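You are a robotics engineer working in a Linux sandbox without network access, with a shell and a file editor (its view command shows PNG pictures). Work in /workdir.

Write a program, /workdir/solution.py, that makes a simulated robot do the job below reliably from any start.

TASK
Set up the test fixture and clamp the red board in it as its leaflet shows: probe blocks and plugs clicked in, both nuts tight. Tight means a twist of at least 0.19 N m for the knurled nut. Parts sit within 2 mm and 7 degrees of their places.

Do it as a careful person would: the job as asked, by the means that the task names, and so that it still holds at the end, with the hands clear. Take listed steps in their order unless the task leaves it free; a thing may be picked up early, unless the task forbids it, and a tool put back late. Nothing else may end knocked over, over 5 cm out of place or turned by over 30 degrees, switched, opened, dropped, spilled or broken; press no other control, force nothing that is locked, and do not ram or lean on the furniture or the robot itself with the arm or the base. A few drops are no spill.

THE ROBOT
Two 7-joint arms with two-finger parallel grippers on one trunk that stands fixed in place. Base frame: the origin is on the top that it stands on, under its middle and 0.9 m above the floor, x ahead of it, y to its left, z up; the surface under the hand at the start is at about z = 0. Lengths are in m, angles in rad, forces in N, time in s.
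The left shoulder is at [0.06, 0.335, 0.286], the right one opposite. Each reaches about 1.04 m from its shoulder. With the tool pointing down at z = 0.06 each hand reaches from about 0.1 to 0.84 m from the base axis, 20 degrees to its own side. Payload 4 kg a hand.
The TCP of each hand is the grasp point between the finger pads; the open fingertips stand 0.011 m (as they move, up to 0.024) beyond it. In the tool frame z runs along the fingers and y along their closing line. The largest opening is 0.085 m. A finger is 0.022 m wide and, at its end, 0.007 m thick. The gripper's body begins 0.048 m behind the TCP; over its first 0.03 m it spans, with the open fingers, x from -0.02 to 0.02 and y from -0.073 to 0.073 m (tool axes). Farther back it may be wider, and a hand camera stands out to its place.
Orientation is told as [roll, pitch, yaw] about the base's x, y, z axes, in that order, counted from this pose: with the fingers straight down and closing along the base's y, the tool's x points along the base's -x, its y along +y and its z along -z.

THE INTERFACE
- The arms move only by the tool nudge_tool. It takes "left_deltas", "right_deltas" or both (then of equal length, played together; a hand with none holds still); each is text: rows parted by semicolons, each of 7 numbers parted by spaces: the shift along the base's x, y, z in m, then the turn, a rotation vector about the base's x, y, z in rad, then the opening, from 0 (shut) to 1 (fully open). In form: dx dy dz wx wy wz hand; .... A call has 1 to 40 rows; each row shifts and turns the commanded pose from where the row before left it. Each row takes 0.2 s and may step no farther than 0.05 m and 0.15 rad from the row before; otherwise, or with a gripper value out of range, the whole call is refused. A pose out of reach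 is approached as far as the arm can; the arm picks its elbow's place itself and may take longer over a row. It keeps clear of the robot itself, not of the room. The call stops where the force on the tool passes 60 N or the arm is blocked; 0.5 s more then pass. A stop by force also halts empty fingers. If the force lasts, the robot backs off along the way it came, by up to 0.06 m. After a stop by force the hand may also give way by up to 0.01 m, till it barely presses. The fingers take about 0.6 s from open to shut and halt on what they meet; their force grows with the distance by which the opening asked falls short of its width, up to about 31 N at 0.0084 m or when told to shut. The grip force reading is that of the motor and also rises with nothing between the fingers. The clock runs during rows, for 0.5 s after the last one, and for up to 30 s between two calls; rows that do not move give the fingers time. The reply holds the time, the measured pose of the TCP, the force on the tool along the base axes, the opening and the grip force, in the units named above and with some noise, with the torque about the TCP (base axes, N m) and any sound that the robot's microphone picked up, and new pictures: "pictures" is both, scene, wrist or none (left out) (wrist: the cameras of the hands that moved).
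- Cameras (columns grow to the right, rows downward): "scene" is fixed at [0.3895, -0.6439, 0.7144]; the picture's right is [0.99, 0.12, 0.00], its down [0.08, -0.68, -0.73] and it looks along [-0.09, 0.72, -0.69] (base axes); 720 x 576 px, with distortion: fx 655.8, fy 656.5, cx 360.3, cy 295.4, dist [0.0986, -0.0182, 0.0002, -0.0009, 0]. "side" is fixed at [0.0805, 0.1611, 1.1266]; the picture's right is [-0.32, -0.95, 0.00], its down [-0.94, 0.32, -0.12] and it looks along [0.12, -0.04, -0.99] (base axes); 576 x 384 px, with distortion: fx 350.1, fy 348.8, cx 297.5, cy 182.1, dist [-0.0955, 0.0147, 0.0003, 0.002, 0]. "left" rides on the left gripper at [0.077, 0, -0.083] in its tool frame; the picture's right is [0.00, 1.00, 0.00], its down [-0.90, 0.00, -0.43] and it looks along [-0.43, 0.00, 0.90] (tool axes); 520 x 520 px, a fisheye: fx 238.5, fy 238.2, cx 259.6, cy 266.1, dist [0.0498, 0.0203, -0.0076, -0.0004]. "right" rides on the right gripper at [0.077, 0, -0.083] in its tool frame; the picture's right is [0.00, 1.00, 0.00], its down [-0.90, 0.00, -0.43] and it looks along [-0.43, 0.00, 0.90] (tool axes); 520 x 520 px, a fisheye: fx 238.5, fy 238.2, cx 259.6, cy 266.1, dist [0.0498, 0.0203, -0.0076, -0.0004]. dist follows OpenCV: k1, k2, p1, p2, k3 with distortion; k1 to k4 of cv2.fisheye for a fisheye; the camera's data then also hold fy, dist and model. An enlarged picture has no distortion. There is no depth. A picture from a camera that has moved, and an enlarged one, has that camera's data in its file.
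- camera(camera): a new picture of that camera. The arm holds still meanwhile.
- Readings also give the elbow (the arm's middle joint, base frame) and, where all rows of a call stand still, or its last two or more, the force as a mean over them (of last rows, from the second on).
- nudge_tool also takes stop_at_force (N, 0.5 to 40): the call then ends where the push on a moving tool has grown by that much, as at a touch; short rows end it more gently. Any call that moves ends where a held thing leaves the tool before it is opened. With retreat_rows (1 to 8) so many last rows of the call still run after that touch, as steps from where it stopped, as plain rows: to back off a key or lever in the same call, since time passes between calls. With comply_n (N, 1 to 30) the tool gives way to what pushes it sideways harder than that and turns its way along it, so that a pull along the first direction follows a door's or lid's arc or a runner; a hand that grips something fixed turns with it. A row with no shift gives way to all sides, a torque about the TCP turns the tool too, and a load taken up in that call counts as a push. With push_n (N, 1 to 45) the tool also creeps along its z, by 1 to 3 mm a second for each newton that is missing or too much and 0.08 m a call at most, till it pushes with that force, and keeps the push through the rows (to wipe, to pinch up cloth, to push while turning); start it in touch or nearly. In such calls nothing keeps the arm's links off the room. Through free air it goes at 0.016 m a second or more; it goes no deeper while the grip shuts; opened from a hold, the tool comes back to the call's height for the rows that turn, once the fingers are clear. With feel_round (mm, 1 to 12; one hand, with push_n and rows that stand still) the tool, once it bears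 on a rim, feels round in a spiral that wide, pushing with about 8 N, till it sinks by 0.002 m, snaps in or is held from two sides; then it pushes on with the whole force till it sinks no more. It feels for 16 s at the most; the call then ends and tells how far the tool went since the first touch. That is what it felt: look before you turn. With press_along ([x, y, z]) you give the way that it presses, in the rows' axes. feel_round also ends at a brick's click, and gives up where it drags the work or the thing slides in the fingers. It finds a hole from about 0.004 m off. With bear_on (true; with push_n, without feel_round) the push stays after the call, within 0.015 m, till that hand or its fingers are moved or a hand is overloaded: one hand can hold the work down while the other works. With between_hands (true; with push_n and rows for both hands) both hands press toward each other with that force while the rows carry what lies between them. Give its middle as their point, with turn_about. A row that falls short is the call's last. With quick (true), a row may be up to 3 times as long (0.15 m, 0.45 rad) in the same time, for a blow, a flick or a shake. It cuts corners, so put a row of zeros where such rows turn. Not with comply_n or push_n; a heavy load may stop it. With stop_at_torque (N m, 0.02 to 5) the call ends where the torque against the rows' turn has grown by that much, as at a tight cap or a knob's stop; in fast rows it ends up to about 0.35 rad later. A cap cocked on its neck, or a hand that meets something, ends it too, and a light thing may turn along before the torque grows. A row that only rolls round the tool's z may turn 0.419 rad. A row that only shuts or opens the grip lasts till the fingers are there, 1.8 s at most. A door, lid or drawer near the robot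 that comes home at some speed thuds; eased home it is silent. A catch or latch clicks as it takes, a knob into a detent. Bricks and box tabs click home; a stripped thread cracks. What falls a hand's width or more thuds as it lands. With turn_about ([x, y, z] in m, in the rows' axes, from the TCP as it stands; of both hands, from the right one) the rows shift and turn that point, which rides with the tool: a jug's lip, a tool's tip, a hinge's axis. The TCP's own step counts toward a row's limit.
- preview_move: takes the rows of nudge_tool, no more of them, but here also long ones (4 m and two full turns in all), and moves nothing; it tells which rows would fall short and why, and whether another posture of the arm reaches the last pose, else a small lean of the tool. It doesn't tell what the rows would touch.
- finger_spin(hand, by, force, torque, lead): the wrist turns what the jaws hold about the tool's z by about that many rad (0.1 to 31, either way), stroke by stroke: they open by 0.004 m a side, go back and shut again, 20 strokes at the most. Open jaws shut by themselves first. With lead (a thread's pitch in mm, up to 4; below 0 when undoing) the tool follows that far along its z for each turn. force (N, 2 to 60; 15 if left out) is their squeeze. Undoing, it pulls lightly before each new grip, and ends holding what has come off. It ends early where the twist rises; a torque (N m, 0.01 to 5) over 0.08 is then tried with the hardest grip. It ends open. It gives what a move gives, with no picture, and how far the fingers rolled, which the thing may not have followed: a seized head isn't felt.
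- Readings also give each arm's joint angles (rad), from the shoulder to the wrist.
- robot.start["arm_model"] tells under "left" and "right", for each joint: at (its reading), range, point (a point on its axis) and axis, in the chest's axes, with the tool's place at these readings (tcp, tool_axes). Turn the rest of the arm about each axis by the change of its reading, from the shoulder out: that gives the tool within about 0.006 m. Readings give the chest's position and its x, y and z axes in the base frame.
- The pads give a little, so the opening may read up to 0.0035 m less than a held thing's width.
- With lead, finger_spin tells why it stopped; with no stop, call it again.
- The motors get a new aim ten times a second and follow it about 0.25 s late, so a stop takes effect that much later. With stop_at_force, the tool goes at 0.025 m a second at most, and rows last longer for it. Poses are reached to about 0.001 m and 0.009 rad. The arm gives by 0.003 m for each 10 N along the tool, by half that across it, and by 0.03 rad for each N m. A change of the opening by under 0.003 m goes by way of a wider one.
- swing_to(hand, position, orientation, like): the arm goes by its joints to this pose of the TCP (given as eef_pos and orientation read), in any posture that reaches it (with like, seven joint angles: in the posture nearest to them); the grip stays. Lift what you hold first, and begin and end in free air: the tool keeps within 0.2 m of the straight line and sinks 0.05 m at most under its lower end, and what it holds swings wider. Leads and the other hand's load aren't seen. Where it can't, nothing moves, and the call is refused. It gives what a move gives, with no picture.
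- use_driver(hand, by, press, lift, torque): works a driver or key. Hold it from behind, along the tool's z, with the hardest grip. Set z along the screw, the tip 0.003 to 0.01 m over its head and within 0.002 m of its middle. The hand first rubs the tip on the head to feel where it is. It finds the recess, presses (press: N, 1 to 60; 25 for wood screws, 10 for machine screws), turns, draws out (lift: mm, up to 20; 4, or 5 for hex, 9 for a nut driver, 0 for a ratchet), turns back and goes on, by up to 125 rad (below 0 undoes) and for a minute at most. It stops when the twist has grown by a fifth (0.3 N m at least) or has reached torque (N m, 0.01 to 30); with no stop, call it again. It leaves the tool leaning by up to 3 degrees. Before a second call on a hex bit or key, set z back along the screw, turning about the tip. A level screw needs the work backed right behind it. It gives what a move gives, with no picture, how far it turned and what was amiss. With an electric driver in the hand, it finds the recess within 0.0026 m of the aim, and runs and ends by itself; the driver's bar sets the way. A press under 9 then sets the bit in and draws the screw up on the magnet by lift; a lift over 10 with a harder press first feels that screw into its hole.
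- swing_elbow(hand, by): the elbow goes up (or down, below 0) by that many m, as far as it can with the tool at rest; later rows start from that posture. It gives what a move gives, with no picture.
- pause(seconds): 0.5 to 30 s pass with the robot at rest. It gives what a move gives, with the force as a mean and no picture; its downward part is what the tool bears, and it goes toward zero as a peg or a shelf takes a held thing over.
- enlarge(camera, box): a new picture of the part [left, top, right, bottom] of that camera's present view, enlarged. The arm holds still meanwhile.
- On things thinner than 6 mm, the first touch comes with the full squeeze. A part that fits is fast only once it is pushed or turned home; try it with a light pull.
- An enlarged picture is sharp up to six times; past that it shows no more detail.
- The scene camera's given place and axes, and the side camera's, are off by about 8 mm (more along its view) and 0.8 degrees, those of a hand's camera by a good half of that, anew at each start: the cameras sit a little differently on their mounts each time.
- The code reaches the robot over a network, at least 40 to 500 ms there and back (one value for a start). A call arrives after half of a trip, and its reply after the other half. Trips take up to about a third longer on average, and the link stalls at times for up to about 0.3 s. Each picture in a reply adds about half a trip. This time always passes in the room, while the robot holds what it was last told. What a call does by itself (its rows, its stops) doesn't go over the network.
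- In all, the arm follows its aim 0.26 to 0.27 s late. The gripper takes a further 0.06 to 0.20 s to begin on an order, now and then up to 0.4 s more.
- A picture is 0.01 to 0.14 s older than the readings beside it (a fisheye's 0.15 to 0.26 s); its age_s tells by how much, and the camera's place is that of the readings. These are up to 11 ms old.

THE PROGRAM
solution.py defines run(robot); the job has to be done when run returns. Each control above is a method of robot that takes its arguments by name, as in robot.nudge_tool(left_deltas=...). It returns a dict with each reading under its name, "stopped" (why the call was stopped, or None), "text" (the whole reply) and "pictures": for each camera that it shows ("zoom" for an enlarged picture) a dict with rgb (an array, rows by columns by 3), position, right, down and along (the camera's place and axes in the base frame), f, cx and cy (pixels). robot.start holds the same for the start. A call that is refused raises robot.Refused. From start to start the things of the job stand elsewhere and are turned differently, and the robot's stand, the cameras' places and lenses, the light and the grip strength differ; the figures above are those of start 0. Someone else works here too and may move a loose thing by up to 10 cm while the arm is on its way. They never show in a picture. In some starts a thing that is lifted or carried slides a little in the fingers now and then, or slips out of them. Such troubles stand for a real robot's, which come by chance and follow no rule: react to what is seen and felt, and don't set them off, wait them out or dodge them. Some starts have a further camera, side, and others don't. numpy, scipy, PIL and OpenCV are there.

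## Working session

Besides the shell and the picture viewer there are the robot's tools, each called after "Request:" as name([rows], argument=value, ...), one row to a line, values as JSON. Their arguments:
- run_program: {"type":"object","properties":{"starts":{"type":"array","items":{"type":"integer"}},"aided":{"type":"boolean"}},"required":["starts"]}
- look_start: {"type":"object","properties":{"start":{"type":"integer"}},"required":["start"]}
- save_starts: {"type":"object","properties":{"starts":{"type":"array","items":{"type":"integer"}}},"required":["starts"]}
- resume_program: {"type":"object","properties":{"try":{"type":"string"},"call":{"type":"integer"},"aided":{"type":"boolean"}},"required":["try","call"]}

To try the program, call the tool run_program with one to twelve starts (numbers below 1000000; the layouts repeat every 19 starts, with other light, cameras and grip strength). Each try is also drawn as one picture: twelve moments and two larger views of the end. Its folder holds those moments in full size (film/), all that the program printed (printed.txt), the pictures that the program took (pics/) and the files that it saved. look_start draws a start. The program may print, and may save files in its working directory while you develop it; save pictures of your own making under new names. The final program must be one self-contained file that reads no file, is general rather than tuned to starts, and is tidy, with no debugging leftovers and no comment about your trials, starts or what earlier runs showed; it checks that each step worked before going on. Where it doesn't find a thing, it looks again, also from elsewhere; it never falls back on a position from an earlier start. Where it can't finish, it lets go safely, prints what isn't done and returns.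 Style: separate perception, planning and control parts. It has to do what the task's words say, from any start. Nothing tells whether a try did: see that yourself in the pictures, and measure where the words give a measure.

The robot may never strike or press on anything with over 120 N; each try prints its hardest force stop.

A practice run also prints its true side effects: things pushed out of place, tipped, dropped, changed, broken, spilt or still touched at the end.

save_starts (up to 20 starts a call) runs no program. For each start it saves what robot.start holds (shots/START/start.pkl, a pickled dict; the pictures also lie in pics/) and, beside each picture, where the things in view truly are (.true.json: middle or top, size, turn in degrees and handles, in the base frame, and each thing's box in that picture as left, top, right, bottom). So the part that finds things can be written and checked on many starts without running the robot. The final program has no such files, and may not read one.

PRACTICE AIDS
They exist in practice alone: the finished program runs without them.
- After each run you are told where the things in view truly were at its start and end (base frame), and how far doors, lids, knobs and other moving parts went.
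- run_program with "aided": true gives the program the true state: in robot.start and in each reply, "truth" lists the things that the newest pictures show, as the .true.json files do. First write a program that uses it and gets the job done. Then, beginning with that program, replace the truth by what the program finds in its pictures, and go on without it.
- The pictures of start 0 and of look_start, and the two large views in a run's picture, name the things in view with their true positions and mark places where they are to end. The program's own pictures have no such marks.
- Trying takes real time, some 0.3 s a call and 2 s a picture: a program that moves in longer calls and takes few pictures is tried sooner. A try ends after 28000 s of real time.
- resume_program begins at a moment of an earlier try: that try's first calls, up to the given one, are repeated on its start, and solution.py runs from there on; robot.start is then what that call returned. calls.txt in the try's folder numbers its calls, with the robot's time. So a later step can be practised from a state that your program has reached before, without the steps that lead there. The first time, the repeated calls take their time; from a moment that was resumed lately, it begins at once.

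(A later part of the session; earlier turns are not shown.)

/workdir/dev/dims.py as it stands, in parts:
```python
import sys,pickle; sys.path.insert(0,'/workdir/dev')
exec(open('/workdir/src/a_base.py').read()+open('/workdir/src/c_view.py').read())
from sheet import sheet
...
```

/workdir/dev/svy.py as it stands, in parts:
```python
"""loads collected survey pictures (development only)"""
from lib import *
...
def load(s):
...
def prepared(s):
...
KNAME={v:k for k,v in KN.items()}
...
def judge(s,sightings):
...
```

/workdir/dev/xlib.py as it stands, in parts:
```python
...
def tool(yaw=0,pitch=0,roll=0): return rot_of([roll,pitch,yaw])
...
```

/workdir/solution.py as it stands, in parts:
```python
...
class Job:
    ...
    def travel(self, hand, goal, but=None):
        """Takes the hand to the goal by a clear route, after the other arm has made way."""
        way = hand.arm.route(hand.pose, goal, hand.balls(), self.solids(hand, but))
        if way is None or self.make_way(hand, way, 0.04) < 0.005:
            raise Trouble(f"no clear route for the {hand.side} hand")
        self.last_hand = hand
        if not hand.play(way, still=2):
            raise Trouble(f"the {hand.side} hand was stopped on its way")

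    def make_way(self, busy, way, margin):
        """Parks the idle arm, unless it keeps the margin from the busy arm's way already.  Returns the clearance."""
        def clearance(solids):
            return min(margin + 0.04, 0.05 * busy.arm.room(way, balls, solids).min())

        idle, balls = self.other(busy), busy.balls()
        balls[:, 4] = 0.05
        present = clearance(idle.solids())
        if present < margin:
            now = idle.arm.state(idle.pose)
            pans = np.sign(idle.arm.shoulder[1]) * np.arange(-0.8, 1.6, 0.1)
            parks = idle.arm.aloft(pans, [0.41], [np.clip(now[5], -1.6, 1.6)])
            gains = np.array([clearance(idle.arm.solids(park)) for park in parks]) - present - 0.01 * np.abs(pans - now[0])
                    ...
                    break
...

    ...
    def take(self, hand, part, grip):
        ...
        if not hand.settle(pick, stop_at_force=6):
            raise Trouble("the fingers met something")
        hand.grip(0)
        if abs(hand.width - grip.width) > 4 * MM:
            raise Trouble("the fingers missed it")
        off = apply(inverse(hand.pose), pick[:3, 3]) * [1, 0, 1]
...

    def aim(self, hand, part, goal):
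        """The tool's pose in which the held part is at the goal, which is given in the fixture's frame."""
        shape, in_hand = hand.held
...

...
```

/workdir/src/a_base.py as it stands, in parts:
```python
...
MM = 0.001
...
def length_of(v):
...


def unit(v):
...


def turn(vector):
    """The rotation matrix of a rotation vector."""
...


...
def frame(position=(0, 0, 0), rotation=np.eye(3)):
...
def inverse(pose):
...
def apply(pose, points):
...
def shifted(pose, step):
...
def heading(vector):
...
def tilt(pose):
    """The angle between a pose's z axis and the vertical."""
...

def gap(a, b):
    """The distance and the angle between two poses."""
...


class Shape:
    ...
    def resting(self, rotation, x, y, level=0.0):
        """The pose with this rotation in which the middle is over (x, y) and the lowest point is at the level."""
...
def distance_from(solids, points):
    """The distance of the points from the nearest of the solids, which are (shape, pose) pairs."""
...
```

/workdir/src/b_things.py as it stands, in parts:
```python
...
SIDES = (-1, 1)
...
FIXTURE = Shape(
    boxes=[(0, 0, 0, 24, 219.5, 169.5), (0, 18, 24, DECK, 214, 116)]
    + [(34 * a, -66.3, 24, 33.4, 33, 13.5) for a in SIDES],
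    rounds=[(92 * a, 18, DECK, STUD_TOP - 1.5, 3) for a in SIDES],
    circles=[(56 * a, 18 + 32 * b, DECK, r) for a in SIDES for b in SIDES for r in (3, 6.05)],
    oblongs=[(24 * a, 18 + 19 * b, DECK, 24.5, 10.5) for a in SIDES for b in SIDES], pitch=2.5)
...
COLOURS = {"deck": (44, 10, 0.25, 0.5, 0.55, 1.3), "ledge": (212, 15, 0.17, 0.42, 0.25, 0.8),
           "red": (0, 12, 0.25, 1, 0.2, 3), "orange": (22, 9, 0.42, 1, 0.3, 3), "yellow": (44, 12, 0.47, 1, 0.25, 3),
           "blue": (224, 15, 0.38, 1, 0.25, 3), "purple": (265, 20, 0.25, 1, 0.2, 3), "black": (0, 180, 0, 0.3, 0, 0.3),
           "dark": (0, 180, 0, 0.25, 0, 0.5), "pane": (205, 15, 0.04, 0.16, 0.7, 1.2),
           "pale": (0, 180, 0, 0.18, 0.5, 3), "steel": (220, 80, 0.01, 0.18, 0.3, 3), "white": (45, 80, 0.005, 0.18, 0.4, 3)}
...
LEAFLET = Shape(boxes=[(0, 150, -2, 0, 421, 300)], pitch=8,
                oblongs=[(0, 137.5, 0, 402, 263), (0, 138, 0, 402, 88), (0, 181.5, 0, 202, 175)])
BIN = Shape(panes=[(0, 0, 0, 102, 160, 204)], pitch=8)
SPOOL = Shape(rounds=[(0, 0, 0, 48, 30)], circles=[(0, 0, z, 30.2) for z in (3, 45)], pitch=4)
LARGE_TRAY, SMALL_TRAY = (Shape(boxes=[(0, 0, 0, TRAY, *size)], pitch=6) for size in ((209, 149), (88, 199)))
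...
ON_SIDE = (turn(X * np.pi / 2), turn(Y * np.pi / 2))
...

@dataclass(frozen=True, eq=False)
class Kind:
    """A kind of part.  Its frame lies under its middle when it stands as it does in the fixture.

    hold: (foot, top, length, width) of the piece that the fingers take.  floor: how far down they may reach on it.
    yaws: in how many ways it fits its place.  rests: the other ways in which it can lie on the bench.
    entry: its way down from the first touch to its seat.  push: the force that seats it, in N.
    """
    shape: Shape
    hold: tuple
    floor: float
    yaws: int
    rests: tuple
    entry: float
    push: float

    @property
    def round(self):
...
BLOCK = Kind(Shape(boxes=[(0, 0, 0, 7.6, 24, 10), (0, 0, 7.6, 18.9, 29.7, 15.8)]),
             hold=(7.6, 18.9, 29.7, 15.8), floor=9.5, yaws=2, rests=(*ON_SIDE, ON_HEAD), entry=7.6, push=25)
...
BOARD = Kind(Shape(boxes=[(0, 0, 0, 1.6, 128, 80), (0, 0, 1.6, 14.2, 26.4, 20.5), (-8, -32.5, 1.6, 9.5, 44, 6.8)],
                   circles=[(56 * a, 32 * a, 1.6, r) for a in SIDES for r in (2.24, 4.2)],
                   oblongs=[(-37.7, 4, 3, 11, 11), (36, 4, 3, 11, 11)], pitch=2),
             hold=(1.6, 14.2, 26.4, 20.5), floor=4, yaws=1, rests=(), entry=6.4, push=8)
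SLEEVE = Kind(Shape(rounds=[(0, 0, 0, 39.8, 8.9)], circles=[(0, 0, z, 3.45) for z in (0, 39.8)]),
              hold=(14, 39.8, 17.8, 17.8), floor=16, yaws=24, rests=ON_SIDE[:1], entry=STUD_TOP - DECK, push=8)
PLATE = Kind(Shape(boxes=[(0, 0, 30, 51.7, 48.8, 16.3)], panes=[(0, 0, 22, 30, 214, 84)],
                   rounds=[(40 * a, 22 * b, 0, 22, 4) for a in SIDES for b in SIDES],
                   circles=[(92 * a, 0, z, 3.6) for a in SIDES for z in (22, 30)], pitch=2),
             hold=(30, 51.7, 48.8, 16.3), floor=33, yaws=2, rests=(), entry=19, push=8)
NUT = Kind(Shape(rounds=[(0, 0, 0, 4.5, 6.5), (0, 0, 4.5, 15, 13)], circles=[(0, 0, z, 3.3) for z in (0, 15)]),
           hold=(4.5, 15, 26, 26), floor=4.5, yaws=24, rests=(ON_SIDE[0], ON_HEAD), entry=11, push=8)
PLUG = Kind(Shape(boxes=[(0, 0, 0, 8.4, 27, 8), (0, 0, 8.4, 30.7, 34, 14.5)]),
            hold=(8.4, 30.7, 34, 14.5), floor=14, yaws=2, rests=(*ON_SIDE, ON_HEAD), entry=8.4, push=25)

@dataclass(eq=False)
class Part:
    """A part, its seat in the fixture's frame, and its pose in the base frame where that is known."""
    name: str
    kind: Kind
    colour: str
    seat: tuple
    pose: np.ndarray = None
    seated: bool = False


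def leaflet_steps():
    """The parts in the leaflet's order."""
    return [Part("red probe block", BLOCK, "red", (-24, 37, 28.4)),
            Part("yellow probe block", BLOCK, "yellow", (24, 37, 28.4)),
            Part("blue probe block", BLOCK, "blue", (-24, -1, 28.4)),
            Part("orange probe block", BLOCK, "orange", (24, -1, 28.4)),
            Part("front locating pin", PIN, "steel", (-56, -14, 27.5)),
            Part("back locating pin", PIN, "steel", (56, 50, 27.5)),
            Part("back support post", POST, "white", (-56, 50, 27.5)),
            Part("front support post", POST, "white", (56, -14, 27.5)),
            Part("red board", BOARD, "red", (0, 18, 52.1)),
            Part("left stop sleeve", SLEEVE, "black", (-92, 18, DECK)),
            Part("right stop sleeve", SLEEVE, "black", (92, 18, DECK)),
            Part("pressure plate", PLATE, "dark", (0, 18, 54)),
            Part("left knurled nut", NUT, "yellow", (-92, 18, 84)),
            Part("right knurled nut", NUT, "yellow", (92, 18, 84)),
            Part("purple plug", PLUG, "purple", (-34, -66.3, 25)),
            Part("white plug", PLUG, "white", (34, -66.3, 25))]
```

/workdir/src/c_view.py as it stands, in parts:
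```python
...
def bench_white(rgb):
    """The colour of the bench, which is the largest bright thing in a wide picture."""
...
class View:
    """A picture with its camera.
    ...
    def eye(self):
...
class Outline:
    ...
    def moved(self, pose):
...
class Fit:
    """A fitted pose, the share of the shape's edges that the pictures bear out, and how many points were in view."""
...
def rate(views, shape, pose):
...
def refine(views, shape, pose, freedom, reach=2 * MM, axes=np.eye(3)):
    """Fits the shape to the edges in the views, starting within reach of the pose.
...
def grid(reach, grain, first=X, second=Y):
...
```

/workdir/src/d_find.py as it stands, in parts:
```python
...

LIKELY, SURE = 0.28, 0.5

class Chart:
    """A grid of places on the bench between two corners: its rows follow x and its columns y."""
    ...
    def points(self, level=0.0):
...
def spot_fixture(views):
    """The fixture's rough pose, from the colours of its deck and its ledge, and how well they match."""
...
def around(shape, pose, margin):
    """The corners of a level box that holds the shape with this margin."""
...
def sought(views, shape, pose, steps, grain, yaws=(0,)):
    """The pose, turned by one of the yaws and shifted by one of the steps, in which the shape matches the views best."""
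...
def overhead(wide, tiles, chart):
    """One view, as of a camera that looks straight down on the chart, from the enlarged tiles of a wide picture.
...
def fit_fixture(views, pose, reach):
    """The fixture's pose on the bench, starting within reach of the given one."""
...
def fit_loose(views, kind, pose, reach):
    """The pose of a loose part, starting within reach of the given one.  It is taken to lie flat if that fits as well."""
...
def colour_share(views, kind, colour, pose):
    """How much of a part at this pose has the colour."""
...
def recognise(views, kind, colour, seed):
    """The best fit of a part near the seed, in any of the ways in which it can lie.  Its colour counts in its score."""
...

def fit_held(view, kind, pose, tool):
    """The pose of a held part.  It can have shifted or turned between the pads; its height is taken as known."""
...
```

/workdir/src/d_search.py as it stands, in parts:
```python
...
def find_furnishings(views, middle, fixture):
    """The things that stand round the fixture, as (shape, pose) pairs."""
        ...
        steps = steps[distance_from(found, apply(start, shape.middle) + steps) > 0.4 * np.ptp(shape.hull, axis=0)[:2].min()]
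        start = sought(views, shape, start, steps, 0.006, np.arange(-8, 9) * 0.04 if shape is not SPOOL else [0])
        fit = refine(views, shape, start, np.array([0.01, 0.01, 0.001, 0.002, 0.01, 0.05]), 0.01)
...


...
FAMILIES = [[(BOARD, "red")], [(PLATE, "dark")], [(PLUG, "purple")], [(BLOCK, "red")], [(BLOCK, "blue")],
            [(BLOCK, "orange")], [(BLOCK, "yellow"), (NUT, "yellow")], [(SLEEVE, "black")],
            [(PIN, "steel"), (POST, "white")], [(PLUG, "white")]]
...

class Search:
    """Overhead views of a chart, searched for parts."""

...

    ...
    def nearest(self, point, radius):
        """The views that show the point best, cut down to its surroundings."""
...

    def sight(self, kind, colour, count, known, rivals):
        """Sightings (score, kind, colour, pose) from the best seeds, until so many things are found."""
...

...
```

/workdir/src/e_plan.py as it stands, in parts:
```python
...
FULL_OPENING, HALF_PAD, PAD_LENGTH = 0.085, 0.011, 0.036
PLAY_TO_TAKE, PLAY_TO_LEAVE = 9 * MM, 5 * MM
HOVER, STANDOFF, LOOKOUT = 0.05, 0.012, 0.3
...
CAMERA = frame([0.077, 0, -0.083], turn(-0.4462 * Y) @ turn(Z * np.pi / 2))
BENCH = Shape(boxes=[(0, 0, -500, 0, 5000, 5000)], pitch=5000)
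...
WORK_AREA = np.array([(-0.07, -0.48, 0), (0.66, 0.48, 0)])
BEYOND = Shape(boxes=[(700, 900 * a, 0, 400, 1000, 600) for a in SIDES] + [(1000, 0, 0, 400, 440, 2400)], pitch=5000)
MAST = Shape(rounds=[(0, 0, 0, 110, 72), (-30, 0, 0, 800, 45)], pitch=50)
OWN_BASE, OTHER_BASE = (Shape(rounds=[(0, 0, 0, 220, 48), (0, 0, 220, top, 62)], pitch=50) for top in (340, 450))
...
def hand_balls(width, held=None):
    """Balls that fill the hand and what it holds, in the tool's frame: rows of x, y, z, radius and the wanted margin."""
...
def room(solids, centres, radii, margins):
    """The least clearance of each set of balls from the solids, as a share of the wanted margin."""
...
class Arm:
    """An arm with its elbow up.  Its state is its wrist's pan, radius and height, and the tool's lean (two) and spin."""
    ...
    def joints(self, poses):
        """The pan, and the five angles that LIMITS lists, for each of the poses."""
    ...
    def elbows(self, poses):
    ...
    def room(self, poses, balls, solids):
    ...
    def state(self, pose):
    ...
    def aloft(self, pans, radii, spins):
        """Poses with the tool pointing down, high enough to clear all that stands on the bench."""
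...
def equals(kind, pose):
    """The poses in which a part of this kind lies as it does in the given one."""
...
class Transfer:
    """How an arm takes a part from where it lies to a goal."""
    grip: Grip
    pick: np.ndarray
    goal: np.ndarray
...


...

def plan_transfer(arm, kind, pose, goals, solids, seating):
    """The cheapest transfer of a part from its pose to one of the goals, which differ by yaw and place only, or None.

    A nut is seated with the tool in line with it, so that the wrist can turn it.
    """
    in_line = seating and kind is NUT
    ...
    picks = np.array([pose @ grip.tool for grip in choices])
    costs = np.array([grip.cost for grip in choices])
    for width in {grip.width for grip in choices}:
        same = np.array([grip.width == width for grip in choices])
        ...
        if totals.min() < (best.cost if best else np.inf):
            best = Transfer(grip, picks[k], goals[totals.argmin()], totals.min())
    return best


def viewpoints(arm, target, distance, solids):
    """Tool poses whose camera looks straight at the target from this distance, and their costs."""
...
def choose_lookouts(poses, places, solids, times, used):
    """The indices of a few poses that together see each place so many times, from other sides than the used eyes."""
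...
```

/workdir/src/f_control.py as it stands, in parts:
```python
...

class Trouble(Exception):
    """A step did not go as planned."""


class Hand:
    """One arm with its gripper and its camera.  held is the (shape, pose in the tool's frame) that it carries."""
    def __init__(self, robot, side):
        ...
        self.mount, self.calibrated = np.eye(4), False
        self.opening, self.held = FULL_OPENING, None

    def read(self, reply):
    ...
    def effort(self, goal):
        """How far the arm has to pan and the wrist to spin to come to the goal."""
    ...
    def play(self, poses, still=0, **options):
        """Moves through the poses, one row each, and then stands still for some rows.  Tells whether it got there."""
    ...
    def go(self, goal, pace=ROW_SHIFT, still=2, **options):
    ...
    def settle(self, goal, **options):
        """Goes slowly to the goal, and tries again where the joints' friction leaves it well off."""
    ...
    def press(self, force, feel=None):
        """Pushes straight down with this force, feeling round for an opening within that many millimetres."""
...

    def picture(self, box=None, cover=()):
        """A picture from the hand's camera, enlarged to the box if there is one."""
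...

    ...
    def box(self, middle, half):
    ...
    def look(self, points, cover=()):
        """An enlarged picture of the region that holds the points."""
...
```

```bash
cd /workdir && python3 - <<'E'
p='/workdir/src/d_search.py'; s=open(p).read()
s=s.replace("np.arange(-8, 9) * 0.04 if","np.arange(-9, 10) * 0.05 if")
a=s.index('    def sight(self')
s=s[:a]+'''    def sight(self, family, count, known, doubts):
        """Sightings of a family of look-alikes at the best seeds, until so many are found.  They are added to the known."""
        kind, colour = family[0]
        size = {BOARD: 0.04, PLATE: 0.018, PLUG: 0.015, BLOCK: 0.012}.get(kind, 0.009)
        tall = [(shape, pose) for shape, pose in known if shape not in (LARGE_TRAY, SMALL_TRAY)]
        seeds = self.seeds("pale" if colour in ("steel", "white") else colour, size)
        seeds = [(vote, seed) for vote, seed in seeds if distance_from(tall, seed) > 4 * MM]
        likely, sure, least_vote, found = 0, 0, 0, []
        for vote, seed in seeds[:5 + 3 * count]:
            if sure >= count or likely >= count and vote < 0.5 * least_vote:
                break
            if distance_from(tall + found, seed) > 4 * MM:
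                views = self.nearest(seed, 0.025 + kind.shape.reach)
                fit, sort = max(((recognise(views, *sort, seed), sort) for sort in family), key=lambda pair: pair[0].score)
                belief = credit(fit, sort[0], known + found, doubts)
                if belief > LIKELY:
                    yield Sighting(belief, sort, fit.pose)
                    likely, sure, least_vote = likely + 1, sure + (belief > SURE), vote
                    found += [(sort[0].shape, fit.pose)] * int(belief > (LIKELY + SURE) / 2)
        known += found

    def find(self, wanted, known, doubts):
        """Sightings of the wanted parts, best first, away from the known things."""
        known, sightings = list(known), []
        for family in FAMILIES:
            count = sum(part.sort in family for part in wanted)
            if count:
                sightings += self.sight(family, count, known, doubts)
        return sorted(sightings, key=lambda sighting: -sighting.belief)
'''
s=s.replace('''class Search:''','''@dataclass
class Sighting:
    belief: float
    sort: tuple
    pose: np.ndarray


def credit(fit, kind, known, doubts):
    """How far a fit is believed: less if it is not upright, reaches into something, or lies where none was found."""
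    core, hull = apply(fit.pose, kind.core), apply(fit.pose, kind.shape.hull)
    sunk = min(hull[:, 2].min(), distance_from(known, hull).min()) < -3.5 * MM
    flaws = 0.06 * (tilt(fit.pose) > 0.1) + 0.08 * sunk + 0.1 * sum(length_of(core - place) < 0.012 for place in doubts)
    return (fit.score - flaws) * (distance_from(known, core) > 1 * MM)


class Search:''')
open(p,'w').write(s)

p='/workdir/src/d_find.py'; s=open(p).read()
a=s.index('def fit_held(')
s=s[:a]+'''def confirm(views, kind, colour, pose):
    """The fit of a part in close views, where it is thought to have this pose.  It may lie the other way round."""
    best = fit_loose(views, kind, pose, 8 * MM)
    if best.score < SURE:
        best = max(best, recognise(views, kind, colour, apply(pose, kind.core)), key=lambda fit: fit.score)
    core, level = apply(best.pose, kind.core), apply(best.pose, kind.shape.hull)[:, 2].min()
    for axis in {BOARD: [Z], PLATE: [], SLEEVE: []}.get(kind, [X, Y]):
        flipped = kind.shape.resting(best.pose[:3, :3] @ turn(np.pi * axis), 0, 0, level)
        other = fit_loose(views, kind, shifted(flipped, (core - apply(flipped, kind.core)) * [1, 1, 0]), 0)
        if other.score > best.score + 0.03:
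            best = other
    if COLOURS[colour][2] > 0.2 and colour_share(views, kind, colour, best.pose) < 0.2:
        best.score = 0.0
    return best


def fit_held(view, kind, pose, tool, sag):
    """The pose of a held part.  It can have shifted or turned between the pads, and sunk by about sag."""
    level = unit(tool[:3, 1] * [1, 1, 0])
    axes = np.array([np.cross(level, Z), level, Z]).T
    freedom = np.array([0.002, 0.001, sag, 0.005, 0.03, 0.005])
    fit = refine([view], kind.shape, pose, freedom, 2.5 * MM, axes)
    if fit.score < SURE:
        steps = np.arange(-12, 13)[:, None] * MM * axes[:, 0]
        starts = [sought([view], kind.shape, frame(tool[:3, 3], turn(level * swing)) @ shifted(pose, -tool[:3, 3]), steps, 1 * MM)
                  for swing in np.arange(-3, 4) * 0.1]
        fit = max(fit, *(refine([view], kind.shape, start, freedom, 2.5 * MM, axes) for start in starts), key=lambda f: f.score)
    return fit


def fit_seated(view, kind, fixture, seat):
    """The fit of a part that is to be in its seat.  The seat and the fitted pose are in the fixture's frame."""
    seen = fit_fixture([view], fixture, 2 * MM).pose
    freedom = np.array([0.0005, 0.0005, 0.003, 0.02, 0.02, 0 if kind.round else 0.005])
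    fit = refine([view], kind.shape, seen @ seat, freedom, 2.5 * MM)
    return Fit(inverse(seen) @ fit.pose, fit.score, fit.count)
'''
s=s.replace("LIKELY, SURE = 0.28, 0.5","LIKELY, SURE = 0.27, 0.5")
open(p,'w').write(s)

p='/workdir/src/b_things.py'; s=open(p).read()
a=s.index('@dataclass(eq=False)\nclass Part'); b=s.index('def leaflet_steps')
s=s[:a]+'''@dataclass(eq=False)
class Part:
    """A part and its seat in the fixture's frame.

    pose: where it lies, in the base frame, or None while it is held or lost.  place: where it was last known to be.
    fast: it was felt to go home, to click or to be tight.  seated: it was then also seen in its seat.
    """
    name: str
    kind: Kind
    colour: str
    seat: tuple
    pose: np.ndarray = None
    place: np.ndarray = None
    fast: bool = False
    seated: bool = False
    searches: int = 0
    failed_grips: list = field(default_factory=list)

    @property
    def sort(self):
        return self.kind, self.colour

    @property
    def home(self):
        return frame(np.array(self.seat) * MM)

    def misfit(self, pose):
        """How far a pose in the fixture's frame is beside the seat and above it, and by what angle it is off."""
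        off, sector = apply(pose, self.kind.core) - apply(self.home, self.kind.core), 2 * np.pi / self.kind.yaws
        yaw = 0 if self.kind.round else (heading(pose[:3, 0]) + sector / 2) % sector - sector / 2
        return length_of(off[:2]), off[2], max(tilt(pose), abs(yaw))


'''+s[b:]
open(p,'w').write(s)

p='/workdir/src/e_plan.py'; s=open(p).read()
s=s.replace('''    """How an arm takes a part from where it lies to a goal."""
    grip: Grip
''','''    """How an arm takes a part from where it lies to a goal, which is its seat or else a place on the bench."""
    arm: Arm
    seating: bool
    grip: Grip
''').replace("best = Transfer(grip, picks[k]","best = Transfer(arm, seating, grip, picks[k]")
s=s.replace("def plan_transfer(arm, kind, pose, goals, solids, seating):","def plan_transfer(arm, kind, pose, goals, solids, seating, failed):")
s=s.replace('''so that the wrist can turn it.
''','''so that the wrist can turn it.  Picks like the failed ones cost more.
''').replace('''    costs = np.array([grip.cost for grip in choices])
''','''    costs = np.array([grip.cost + sum(other is arm and gap(pick, before)[1] < 0.4 for other, before in failed)
                      for grip, pick in zip(choices, picks)])
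''')
s+='''

class World:
    """What is known of the bench, and the plans that follow from it."""

    def __init__(self, arms, fixture):
        self.arms, self.fixture, self.middle = arms, fixture, frame(fixture[1, 3] * Y)
        self.area = apply(self.middle, WORK_AREA)
        self.parts = leaflet_steps()
        self.furnishings = [(BENCH, frame(0.22 * Z))]
        self.doubts = []

    def seat(self, part):
        return self.fixture @ part.home

    def things(self, but=None):
        """The fixture and the parts as (shape, pose) pairs."""
        return [(FIXTURE, self.fixture)] + [(part.kind.shape, self.seat(part) if part.seated else part.pose)
                                            for part in self.parts if part is not but and part.pose is not None]

    def body(self, arm=None):
        return [(MAST, np.eye(4))] + [(OWN_BASE if each is arm else OTHER_BASE, frame(each.shoulder * [1, 1, 0]))
                                      for each in self.arms]

    def solids(self, arm, but=None):
        """All that an arm has to keep clear of, except for the other arm's links, which can make way."""
        return [(BENCH, np.eye(4)), (BEYOND, self.middle)] + self.body(arm) + self.furnishings + self.things(but)

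    def lost(self):
        return [part for part in self.parts if part.pose is None]

    def lose(self, part, place):
        part.pose, part.place, part.fast, part.seated = None, place, False, False

    def note(self, sightings):
        """Gives each lost part the best sighting of its sort."""
        for sighting in sightings:
            part = next((part for part in self.lost() if part.sort == sighting.sort), None)
            if part and distance_from(self.things(), apply(sighting.pose, part.kind.core)) > 1 * MM:
                part.pose = sighting.pose

    def transfer(self, part, pose, goals, seating, but, busy=None):
        """The cheapest transfer by either arm, or None.  It costs a little to change from the busy arm to the other."""
        plans = [plan_transfer(arm, part.kind, pose, goals, self.solids(arm, but), seating, part.failed_grips)
                 for arm in self.arms]
        return min(filter(None, plans), key=lambda plan: plan.cost + 0.25 * (plan.arm is not busy), default=None)

    def spots(self, part):
        """A few free places on the bench, well apart and near the fixture, on which to lay a part down."""
        places = Chart((0.16, -0.34), (0.54, 0.3), 0.02).points(0.008).reshape(-1, 3) + self.middle[:3, 3]
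        space = distance_from(self.body() + self.furnishings + self.things(part), places) - part.kind.shape.reach
        merits = np.minimum(space, 0.06) - 0.1 * length_of(places - self.fixture[:3, 3]) - (space < 0)
        for _ in range(6):
            best = places[merits.argmax()]
            yield best[:2]
            merits[length_of(places - best) < 0.09] -= 1

    def detour(self, part, busy):
        """A transfer to the bench, after which the part stands upright, or lies on its side if it stood on its head."""
        kind, plans = part.kind, []
        rest = ON_SIDE[0] if tilt(part.pose) > 2.2 else np.eye(3)
        for spot in self.spots(part):
            for yaw in (0, np.pi / 2)[:1 + (not kind.round)]:
                yaws = yaw + np.arange(24 if kind.round else 2) * np.pi / (12 if kind.round else 1)
                goals = np.array([kind.shape.resting(turn(each * Z) @ rest, *spot) for each in yaws])
                first = self.transfer(part, part.pose, goals, False, part, busy)
                if first:
                    second = self.transfer(part, first.goal, equals(kind, self.seat(part)), True, part)
                    plans.append((first.cost + (second.cost if second else 10), first))
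        return min(plans, key=lambda plan: plan[0], default=(np.inf, None))

    def plan(self, part, busy):
        """The next transfer of a part, or None.  Of two like parts, each gets the seat that suits it better."""
        def direct(target, source):
            return self.transfer(target, source.pose, equals(target.kind, self.seat(target)), True, source, busy)

        def cost(plan):
            return plan.cost if plan else 10

        best = direct(part, part)
        for twin in self.parts:
            if twin is not part and twin.sort == part.sort and twin.pose is not None and not twin.seated and not part.fast:
                swapped = direct(part, twin)
                if cost(swapped) + cost(direct(twin, part)) < cost(best) + cost(direct(twin, twin)) - 0.3:
                    best, part.pose, twin.pose = swapped, twin.pose, part.pose
        if cost(best) > 3:
            total, detour = self.detour(part, busy)
            if total + 1 < (best.cost if best else np.inf):
                return detour
        return best
'''
open(p,'w').write(s)

p='/workdir/src/f_control.py'; s=open(p).read()
s=s.replace('''    def picture(self''','''    def heard(self, sound):
        return any("heard" in line and sound in line for line in self.reply["text"].splitlines())

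    def holds(self, width):
        """Whether something about this wide is between the pads."""
        return "left the tool" not in self.reply["text"] and abs(self.width - width) < 4.5 * MM

    def tug(self):
        """Pulls lightly on what the fingers hold, and tells whether it stays fast."""
        return not self.go(shifted(self.pose, 4 * MM * Z), 1 * MM, stop_at_force=3)

    def tighten(self):
        """Runs the held nut down its thread and tells whether it came to the wanted twist.  The fingers end open."""
        for _ in range(5):
            text = self.read(self.robot.finger_spin(hand=self.side, by=31, lead=THREAD_PITCH, torque=NUT_TWIST))["text"]
            if "twist" in text or "nothing" in text:
                break
        self.opening = self.width
        return "twist" in text

    def raise_elbow(self):
        """Brings the elbow back up, if it has swung aside."""
        short = self.arm.elbows(self.pose[None])[0, 2] - self.elbow[2]
        if short > 0.02:
            self.read(self.robot.swing_elbow(hand=self.side, by=float(short)))

    def picture(self''')
s=s.replace('''class Trouble(''','''THREAD_PITCH, NUT_TWIST = 1, 0.3


class Trouble(''')
open(p,'w').write(s)
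E
cat > src/g_job.py <<'E'


# ======================================================================================================================
# The job
# ======================================================================================================================

class Job:
    """Surveys the bench and fits the parts in the leaflet's order, checking each step."""

    TRIES = 10

    def __init__(self, robot):
        self.hands = [Hand(robot, side) for side in ("left", "right")]
        self.busy, self.eyes = self.hands[1], []
        spotted = spot_fixture([hand.lens for hand in self.hands])
        if spotted.score < SURE:
            spotted = max(spotted, spot_fixture([View(robot.start["pictures"]["scene"])]), key=lambda fit: fit.score)
        self.world = World([hand.arm for hand in self.hands], spotted.pose)

    # ---- moving about

    def other(self, hand):
        return self.hands[hand is self.hands[0]]

    def travel(self, hand, goal):
        """Takes the hand to the goal by a clear route, after the other arm has made way."""
        way = hand.arm.route(hand.pose, goal, hand.balls(), self.world.solids(hand.arm))
        if way is None or self.make_way(hand, way, 0.04) < 0.005:
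            raise Trouble(f"there is no clear route for the {hand.side} hand")
        self.busy = hand
        if not hand.play(way, still=2):
            raise Trouble(f"the {hand.side} hand was stopped on its way")

    def make_way(self, busy, way, margin):
        """Parks the idle arm, unless it keeps the margin from the busy arm's way already.  Returns the clearance."""
        def clearance(solids):
            return min(margin + 0.04, 0.05 * busy.arm.room(way, balls, solids).min())

        idle, balls = self.other(busy), busy.balls()
        balls[:, 4] = 0.05
        present = clearance(idle.solids())
        if present < margin:
            now, solids = idle.arm.state(idle.pose), self.world.solids(idle.arm)
            pans = np.sign(idle.arm.shoulder[1]) * np.arange(-0.8, 1.6, 0.1)
            parks = idle.arm.aloft(pans, [0.41], [np.clip(now[5], -1.6, 1.6)])
            gains = np.array([clearance(idle.arm.solids(park)) for park in parks]) - present - 0.01 * np.abs(pans - now[0])
            gains -= idle.arm.cost(parks, idle.balls(), solids) / 50
            for k in np.argsort(-gains)[:(gains > 0.005).sum()]:
                route = idle.arm.route(idle.pose, parks[k], idle.balls(), solids + busy.solids())
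                if route is not None and idle.play(route):
                    break
        return clearance(idle.solids())

    # ---- looking round

    def scan(self, low, high):
        """Takes the hands high over the bench between two corners.  Yields each lookout's hand, wide view and tiles."""
        places, choices, body = Chart(low, high, 0.035).points().reshape(-1, 3), [], self.world.body()
        for hand in self.hands:
            pans = np.sign(hand.arm.shoulder[1]) * np.arange(-0.9, 1.6, 0.22)
            poses = hand.arm.aloft(pans, (0.41, 0.48), (-2.2, -1.5, -0.7, 0.7, 1.5, 2.2))
            choices += [(hand, pose) for pose in poses if abs(pose[1, 3] - self.world.middle[1, 3]) < 0.42]
        chosen = choose_lookouts(np.array([pose for _, pose in choices]), places, body, 3, self.eyes)
        while chosen:
            chosen.sort(key=lambda k: choices[k][0].effort(choices[k][1]) + 9 * (choices[k][0] is not self.busy))
            hand, pose = choices[chosen.pop(0)]
            hand.opening = FULL_OPENING
            self.eyes.append((pose @ CAMERA)[:3, 3])
            try:
                self.travel(hand, pose)
            except Trouble:
                continue
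            cover = body + self.other(hand).solids()
            wide = hand.picture(None, cover)
            wide.white = bench_white(wide.rgb)
            yield hand, wide, hand.tiles(places[sight(pose, places, body) > 0], cover)

    def survey(self):
        """Looks over the whole bench: finds the fixture, how the cameras sit, the furnishings and the parts."""
        world, shots, closeups = self.world, [], ([], [])
        for hand, wide, tiles in self.scan(*world.area):
            shots.append((hand, wide, tiles))
            closeups[self.hands.index(hand)].append(hand.look(around(FIXTURE, world.fixture, 0.02), wide.cover))
        mounts, world.fixture, count = calibrate(closeups, world.fixture)
        if count < 2:
            raise Trouble("the fixture was not found")
        for hand, mount in zip(self.hands, mounts):
            hand.mount = mount
        for hand, wide, tiles in shots:
            for view in (wide, *tiles):
                view.pose = view.given @ hand.mount
        world.furnishings = find_furnishings([wide for _, wide, _ in shots], world.middle, world.fixture)
        self.find_parts(shots, *world.area)

    def find_parts(self, shots, low, high):
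        world, chart = self.world, Chart(low, high, 0.7 * MM)
        views = [overhead(wide, tiles, chart) for _, wide, tiles in shots]
        for view in views:
            view.cover += world.furnishings + world.things()
        known = world.body() + world.furnishings + world.things()
        world.note(Search(views, chart).find(world.lost(), known, world.doubts))

    def search(self, part):
        """Looks for a lost part: first round the place where it was, then ever farther from there."""
        low, high = self.world.area
        part.searches += 1
        if part.place is not None and part.searches < 3:
            low, high = (np.clip(part.place + a * 0.15 * part.searches, low, high) for a in SIDES)
        shots = list(self.scan(low, high))
        if shots:
            self.find_parts(shots, low, high)
        if part.pose is None:
            raise Trouble("it was not found")

    def view_fixture(self, hand, distance, taken=()):
        """A view of the fixture from this distance, and from another side than the poses that were taken before."""
        world, hand.opening = self.world, FULL_OPENING
        poses, costs = viewpoints(hand.arm, apply(world.fixture, 0.03 * Z), distance, world.solids(hand.arm))
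        costs += 0.1 * np.abs(hand.arm.joints(poses)[1][:, 4] - hand.arm.joints(hand.pose[None])[1][0, 4])
        costs -= [min([1.1] + [gap(pose, before)[1] for before in taken]) for pose in poses]
        for k in np.argsort(costs)[:4]:
            try:
                self.travel(hand, poses[k])
            except Trouble:
                continue
            return hand.look(around(FIXTURE, world.fixture, 0.01), world.things()[1:])
        raise Trouble(f"the {hand.side} hand cannot look at the fixture")

    def calibrate(self, hand):
        """Looks at the fixture from several sides, to learn exactly how the hand's camera sits on its mount."""
        views, taken = [], []
        for distance in (0.33, 0.24, 0.3, 0.24, 0.27):
            views.append(self.view_fixture(hand, distance, taken))
            taken.append(hand.pose)
        mounts, fixture, count = calibrate([views], self.world.fixture)
        if count < 4:
            self.find_fixture(hand)
            raise Trouble("the fixture is not where it was")
        hand.mount, hand.calibrated, self.world.fixture = mounts[0], True, fixture

    def find_fixture(self, hand):
        """Looks down from high up for a fixture that may have been moved."""
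        world = self.world
        self.travel(hand, shifted(hand.pose, max(0, 0.22 - hand.pose[2, 3]) * Z))
        wide = hand.picture()
        pose = sought([wide], FIXTURE, world.fixture, grid(0.13, 0.006), 0.006, np.arange(-12, 13) * 0.05)
        fit = fit_fixture([hand.look(around(FIXTURE, pose, 0.02), [(hand.held[0], hand.pose @ hand.held[1])] if hand.held else [])],
                          pose, 0.01)
        if fit.score > (LIKELY + SURE) / 2:
            world.fixture = levelled(fit.pose)

    # ---- the steps for one part

    def measure(self, hand, part, transfer):
        """Looks at a part from beside and from above its grip, and notes how it lies."""
        world, hover = self.world, shifted(transfer.pick, HOVER * Z)
        hand.opening, views = transfer.grip.width + PLAY_TO_TAKE, []
        ways = np.array([turn(Z * k * np.pi / 6) @ X for k in range(12)])
        asides = np.array([shifted(hover, 0.02 * Z + 0.07 * way) for way in ways])
        costs = hand.arm.cost(asides, hand_balls(hand.opening), world.solids(hand.arm)) + (ways @ hover[:3, 0]).clip(0)
        for pose in (asides[costs.argmin()], hover):
            self.travel(hand, pose)
            views.append(hand.look(around(part.kind.shape, part.pose, 0.015), world.things(part) + world.furnishings))
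        fit, place = confirm(views, *part.sort, part.pose), apply(part.pose, part.kind.core)
        if fit.score < 0.36 or rate(views[1:], part.kind.shape, fit.pose).score < LIKELY:
            world.doubts.append(place)
            world.lose(part, place)
            raise Trouble("it is not where it was")
        part.pose, part.searches = fit.pose, 0

    def take(self, hand, part, grip):
        """Comes down on a part and grips it."""
        pick = part.pose @ grip.tool
        hand.go(shifted(pick, 0.025 * Z), 0.02)
        if not hand.settle(pick, stop_at_force=6) and gap(hand.pose, pick)[0] > 3 * MM:
            raise Trouble("the fingers met something")
        hand.grip(0)
        if not hand.holds(grip.width):
            raise Trouble("the fingers missed it")
        in_hand = shifted(inverse(grip.tool), apply(inverse(hand.pose), pick[:3, 3]) * [1, 0, 1])
        hand.held, hand.gripped = (part.kind.shape, in_hand), grip.width
        part.pose = None

    def aim(self, hand, part, goal):
        """The tool's pose in which the held part is at the goal, which is given in the fixture's frame."""
        world, (shape, in_hand) = self.world, hand.held
        wide = hand.look(around(shape, world.seat(part), 0.06), world.things()[1:] + [(shape, hand.pose @ in_hand)])
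        seen = fit_fixture([wide], world.fixture, 2 * MM)
        if seen.score < 0.36:
            self.find_fixture(hand)
            return None
        bias = (seen.pose @ goal)[2, 3] - goal[2, 3]
        close = hand.look(around(shape, hand.pose @ in_hand, 0.012), world.things())
        held = fit_held(close, part.kind, shifted(hand.pose @ in_hand, bias * Z), hand.pose, 0.1 * MM)
        world.fixture = levelled(seen.pose)
        if held.score < LIKELY:
            raise Trouble("it is not seen between the fingers")
        hand.held = shape, inverse(hand.pose) @ shifted(held.pose, -bias * Z)
        return seen.pose @ goal @ inverse(held.pose) @ hand.pose

    def drive(self, hand, part, home, feel):
        """Pushes the held part down.  Tells whether it went in as far as a push takes it."""
        kind = part.kind
        hand.press(kind.push, feel)
        if kind in (BLOCK, PLUG) and hand.heard("snap"):
            return True
        sunk = hand.pose[2, 3] - home[2, 3] < (8 * MM if kind is NUT else min(0.5 * kind.entry, 5) * MM)
        if kind in (BLOCK, PLUG) and sunk:
            hand.press(1.4 * kind.push)
            return hand.heard("snap") or hand.tug()
        return sunk

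    def insert(self, hand, part, transfer):
        """Carries the held part over its seat and pushes it in."""
        world, short = self.world, transfer.grip.short
        goal, entry = shifted(inverse(world.fixture) @ transfer.goal, short * Z), part.kind.entry * MM - short
        for feel in (3, 4, 5):
            self.travel(hand, shifted(world.fixture @ goal @ inverse(hand.held[1]), (entry + STANDOFF) * Z))
            hand.check_hold()
            home = self.aim(hand, part, goal)
            if home is not None:
                hand.settle(shifted(home, (entry + 3 * MM) * Z))
                hand.check_hold()
                if self.drive(hand, part, home, feel):
                    return
                hand.check_hold()
                hand.go(frame([*hand.pose[:2, 3], home[2, 3] + entry + STANDOFF], hand.pose[:3, :3]), 0.01)
        raise Trouble("it does not go in")

    def let_go(self, hand, part):
        """Opens the fingers and lifts the hand clear."""
        part.pose, hand.held = hand.pose @ hand.held[1], None
        hand.grip(max(hand.opening, hand.gripped + PLAY_TO_LEAVE))
        hand.go(shifted(hand.pose, 0.04 * Z), 0.02)
        hand.raise_elbow()

    def lay_down(self, hand, part, goal):
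        """Carries the held part to a goal on the bench."""
        place = goal @ inverse(hand.held[1])
        self.travel(hand, shifted(place, 0.03 * Z))
        hand.check_hold()
        hand.go(shifted(place, 6 * MM * Z), 0.01)
        hand.press(2)
        self.let_go(hand, part)

    def check(self, hand, part):
        """Whether the part is seen in its seat from where the hand is."""
        world, kind = self.world, part.kind
        view = hand.look(around(kind.shape, world.seat(part), 0.04), world.things(part)[1:])
        fit = fit_seated(view, kind, world.fixture, part.home)
        beside, above, angle = part.misfit(fit.pose)
        return fit.score > 0.36 and beside < 1.6 * MM and abs(above) < 1.6 * MM and angle < 0.07

    def fit(self, part):
        """One go at a part: it is seated, or laid down for a better grip, or found to lie otherwise than thought."""
        world = self.world
        if part.pose is None:
            self.search(part)
        transfer = world.plan(part, self.busy.arm)
        if transfer is None:
            world.doubts.append(apply(part.pose, part.kind.core))
            world.lose(part, world.doubts[-1])
            raise Trouble("there is no way to grip it")
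        hand = self.hands[world.arms.index(transfer.arm)]
        if not hand.calibrated:
            return self.calibrate(hand)
        planned = part.pose
        part.failed_grips.append((hand.arm, transfer.pick))
        self.make_way(hand, np.array([transfer.pick, transfer.goal @ transfer.grip.tool]), 0.1)
        self.measure(hand, part, transfer)
        beside, above, angle = part.misfit(inverse(world.fixture) @ part.pose)
        in_place = beside < 2.5 * MM and above < 0.6 * part.kind.entry * MM and angle < 0.1
        if in_place and part.fast and above < 2 * MM:
            part.seated = True
            return
        distance, angle = gap(planned @ transfer.grip.tool, part.pose @ transfer.grip.tool)
        if distance > 5 * MM or angle > 0.15:
            part.failed_grips.pop()
            return
        self.take(hand, part, transfer.grip)
        part.failed_grips.pop()
        if not transfer.seating:
            return self.lay_down(hand, part, transfer.goal)
        if not (in_place and self.drive(hand, part, shifted(hand.pose, -above * Z), 2)):
            self.insert(hand, part, transfer)
        part.fast = hand.tighten() if part.kind is NUT else not transfer.grip.short
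        self.let_go(hand, part)
        part.seated = part.fast and self.check(hand, part)

    def recover(self, part):
        """After a trouble, lays down what a hand still holds and lifts the hand clear."""
        hand, world = self.busy, self.world
        if hand.held and hand.holds(hand.gripped):
            pose = hand.pose @ hand.held[1]
            for spot in world.spots(part):
                try:
                    return self.lay_down(hand, part, part.kind.shape.resting(pose[:3, :3], *spot))
                except Trouble:
                    if not hand.holds(hand.gripped):
                        break
        if hand.held and hand.holds(hand.gripped):
            while hand.pose[2, 3] > 0.03 and hand.go(shifted(hand.pose, -0.03 * Z), 0.01, stop_at_force=3):
                pass
            return self.let_go(hand, part)
        if hand.held:
            world.lose(part, hand.pose[:3, 3])
            hand.held = None
        if hand.opening == 0:
            hand.grip(min(hand.width + 0.015, FULL_OPENING))
        if hand.pose[2, 3] < 0.14:
            hand.go(shifted(hand.pose, 0.05 * Z), 0.02)
        hand.raise_elbow()

    def work(self):
        """Fits the parts in their order.  Raises Trouble if one of them cannot be fitted."""
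        for part in self.world.parts:
            reason = "it is not seen in its seat"
            for _ in range(self.TRIES):
                try:
                    self.fit(part)
                except Trouble as trouble:
                    reason = trouble
                    self.recover(part)
                if part.seated:
                    break
            else:
                raise Trouble(f"{part.name}: {reason}")

    def withdraw(self):
        """Takes both hands up and clear of the work."""
        for hand in self.hands:
            if hand.pose[2, 3] < 0.2:
                hand.go(shifted(hand.pose, (0.24 - hand.pose[2, 3]) * Z))


def run(robot):
    job = Job(robot)
    try:
        job.survey()
        job.work()
    except Trouble as trouble:
        print(f"Stopped, because of the {trouble}.")
    job.withdraw()
    left = [part.name for part in job.world.parts if not part.seated]
    print(f"Not done: {', '.join(left)}." if left else "Done: the board is clamped in the fixture.")
E
python3 - <<'E'
p='/workdir/src/f_control.py'; s=open(p).read()
s=s.replace('''    def tug(self''','''    def check_hold(self):
        if not self.holds(self.gripped):
            raise Trouble("it slipped out of the fingers")

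    def tug(self''').replace("self.opening, self.held = FULL_OPENING, None","self.opening, self.held, self.gripped = FULL_OPENING, None, 0.0")
open(p,'w').write(s)
p='/workdir/src/a_base.py'; s=open(p).read()
s=s.replace('''def gap(a''','''def levelled(pose):
    """The upright pose on the bench that is nearest to this one."""
    return frame(pose[:3, 3] * [1, 1, 0], turn(heading(pose[:3, 0]) * Z))


def gap(a''')
open(p,'w').write(s)
E
cat > dev/t3.py <<'E'
from svy import *
import sys,lib
from multiprocessing import Pool
cv2.setNumThreads(1)
def one(s):
    d=prepared(s); t=time.time(); w=world_of(s,d,False)
    job=Job.__new__(Job); job.world=w; box=[]; note=w.note; w.note=lambda r:(box.extend(r),note(r))
    job.find_parts([(None,x[1],x[2]) for x in d['shots']],*w.area)
    used=[(x.belief,*x.sort,x.pose) for x in box if any(p.pose is x.pose for p in w.parts)]; rest=[x for x in box if not any(p.pose is x.pose for p in w.parts)]
    print(judge(s,used),'| spare',[(KNAME[x.sort[0]],round(float(x.belief),2)) for x in rest][:3],round(time.time()-t),flush=True)
    pickle.dump([p.pose for p in w.parts],open(f'dev/prep/found{s}.pkl','wb'))
with Pool(2) as P: P.map(one,list(map(int,sys.argv[1:])),1)
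E
cat >> dev/svy.py <<'E'
SH=[LEAFLET,BIN,SPOOL,LARGE_TRAY,SMALL_TRAY]
def world_of(s,d=None,parts=True):
    d=d or prepared(s); w=World([Arm(sh) for sh in d['shoulders']],d['fixture']); w.furnishings=[(SH[k],p) for k,p in pickle.load(open(f'/workdir/dev/prep/clutter{s}.pkl','rb'))]
    if parts:
        for p,q in zip(w.parts,pickle.load(open(f'/workdir/dev/prep/found{s}.pkl','rb'))): p.pose=q
    return w
E
OMP_NUM_THREADS=1 python3 dev/t3.py $(seq 0 18)
```

```text
1 low (0.4, 'post') wplug 0.63 [109  -4] | MISSED [('sensor board', [0.265, -0.008, 0.02])] | spare [] 33
0 low (0.41, 'plug') <post 0.53 [577 272   4] t95>; wplug 0.39 [ 171 -141] | MISSED [('knurled nut', [0.401, 0.398, 0.021]), ('support post', [0.122, 0.143, 0.012])] | spare [('post', 0.4)] 39
2 low (0.44, 'plate') wplug 0.44 [ 172 -192] | spare [('plug', 0.36), ('plug', 0.3)] 22
3 low (0.52, 'pin') wplug 0.49 [159 -30] | MISSED [('knurled nut', [0.376, 0.5, 0.021]), ('sensor board', [0.26, 0.009, 0.02])] | spare [('plug', 0.41), ('plug', 0.35)] 35
4 low (0.4, 'post') wplug 0.48 [ 327 -273] | MISSED [('knurled nut', [0.447, 0.365, 0.021])] | spare [] 31
5 low (0.43, 'post') wplug 0.49 [124 253] | MISSED [('sensor board', [0.281, 0.002, 0.02])] | spare [] 30
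6 low (0.38, 'pin') wplug 0.43 [ 208 -270] | spare [] 25
7 low (0.52, 'plate') wplug 0.49 [191 -32] | spare [('plug', 0.3)] 21
8 low (0.52, 'plate') wplug 0.50 [214  27] | MISSED [('knurled nut', [0.415, 0.336, 0.02]), ('support post', [0.354, 0.405, 0.016])] | spare [] 40
9 low (0.35, 'post') wplug 0.47 [ 287 -328] | spare [('plug', 0.37), ('post', 0.33)] 34
10 low (0.5, 'post') wplug 0.57 [234 311] | MISSED [('sensor board', [0.16, 0.192, 0.02])] | spare [] 17
11 low (0.51, 'plate') wplug 0.53 [172 -59] | MISSED [('sensor board', [0.215, -0.158, 0.02])] | spare [] 16
12 low (0.43, 'post') wplug 0.47 [ 328 -191]; post 0.43 [[-2.   1.5  0.5] yaw0 tilt 12/0] | MISSED [('knurled nut', [0.266, 0.332, 0.021]), ('sensor board', [0.211, -0.098, 0.02])] | spare [] 33
13 low (0.44, 'post') wplug 0.54 [171 -90] | spare [('post', 0.31), ('post', 0.28), ('post', 0.28)] 26
14 low (0.41, 'post') wplug 0.56 [221 -73] | MISSED [('sensor board', [0.356, 0.024, 0.02])] | spare [('post', 0.29), ('pin', 0.28)] 26
15 low (0.5, 'post') wplug 0.55 [186 -76] | spare [('post', 0.45), ('post', 0.38)] 29
16 low (0.46, 'plate') wplug 0.53 [159 226] | MISSED [('sensor board', [0.15, -0.128, 0.02])] | spare [] 20
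17 low (0.49, 'post') wplug 0.55 [157 100] | MISSED [('sensor board', [0.206, -0.081, 0.019])] | spare [('post', 0.3), ('post', 0.27), ('post', 0.27)] 30
18 low (0.45, 'plate') wplug 0.49 [ 77 101] | MISSED [('knurled nut', [0.304, 0.682, 0.021])] | spare [] 25
```

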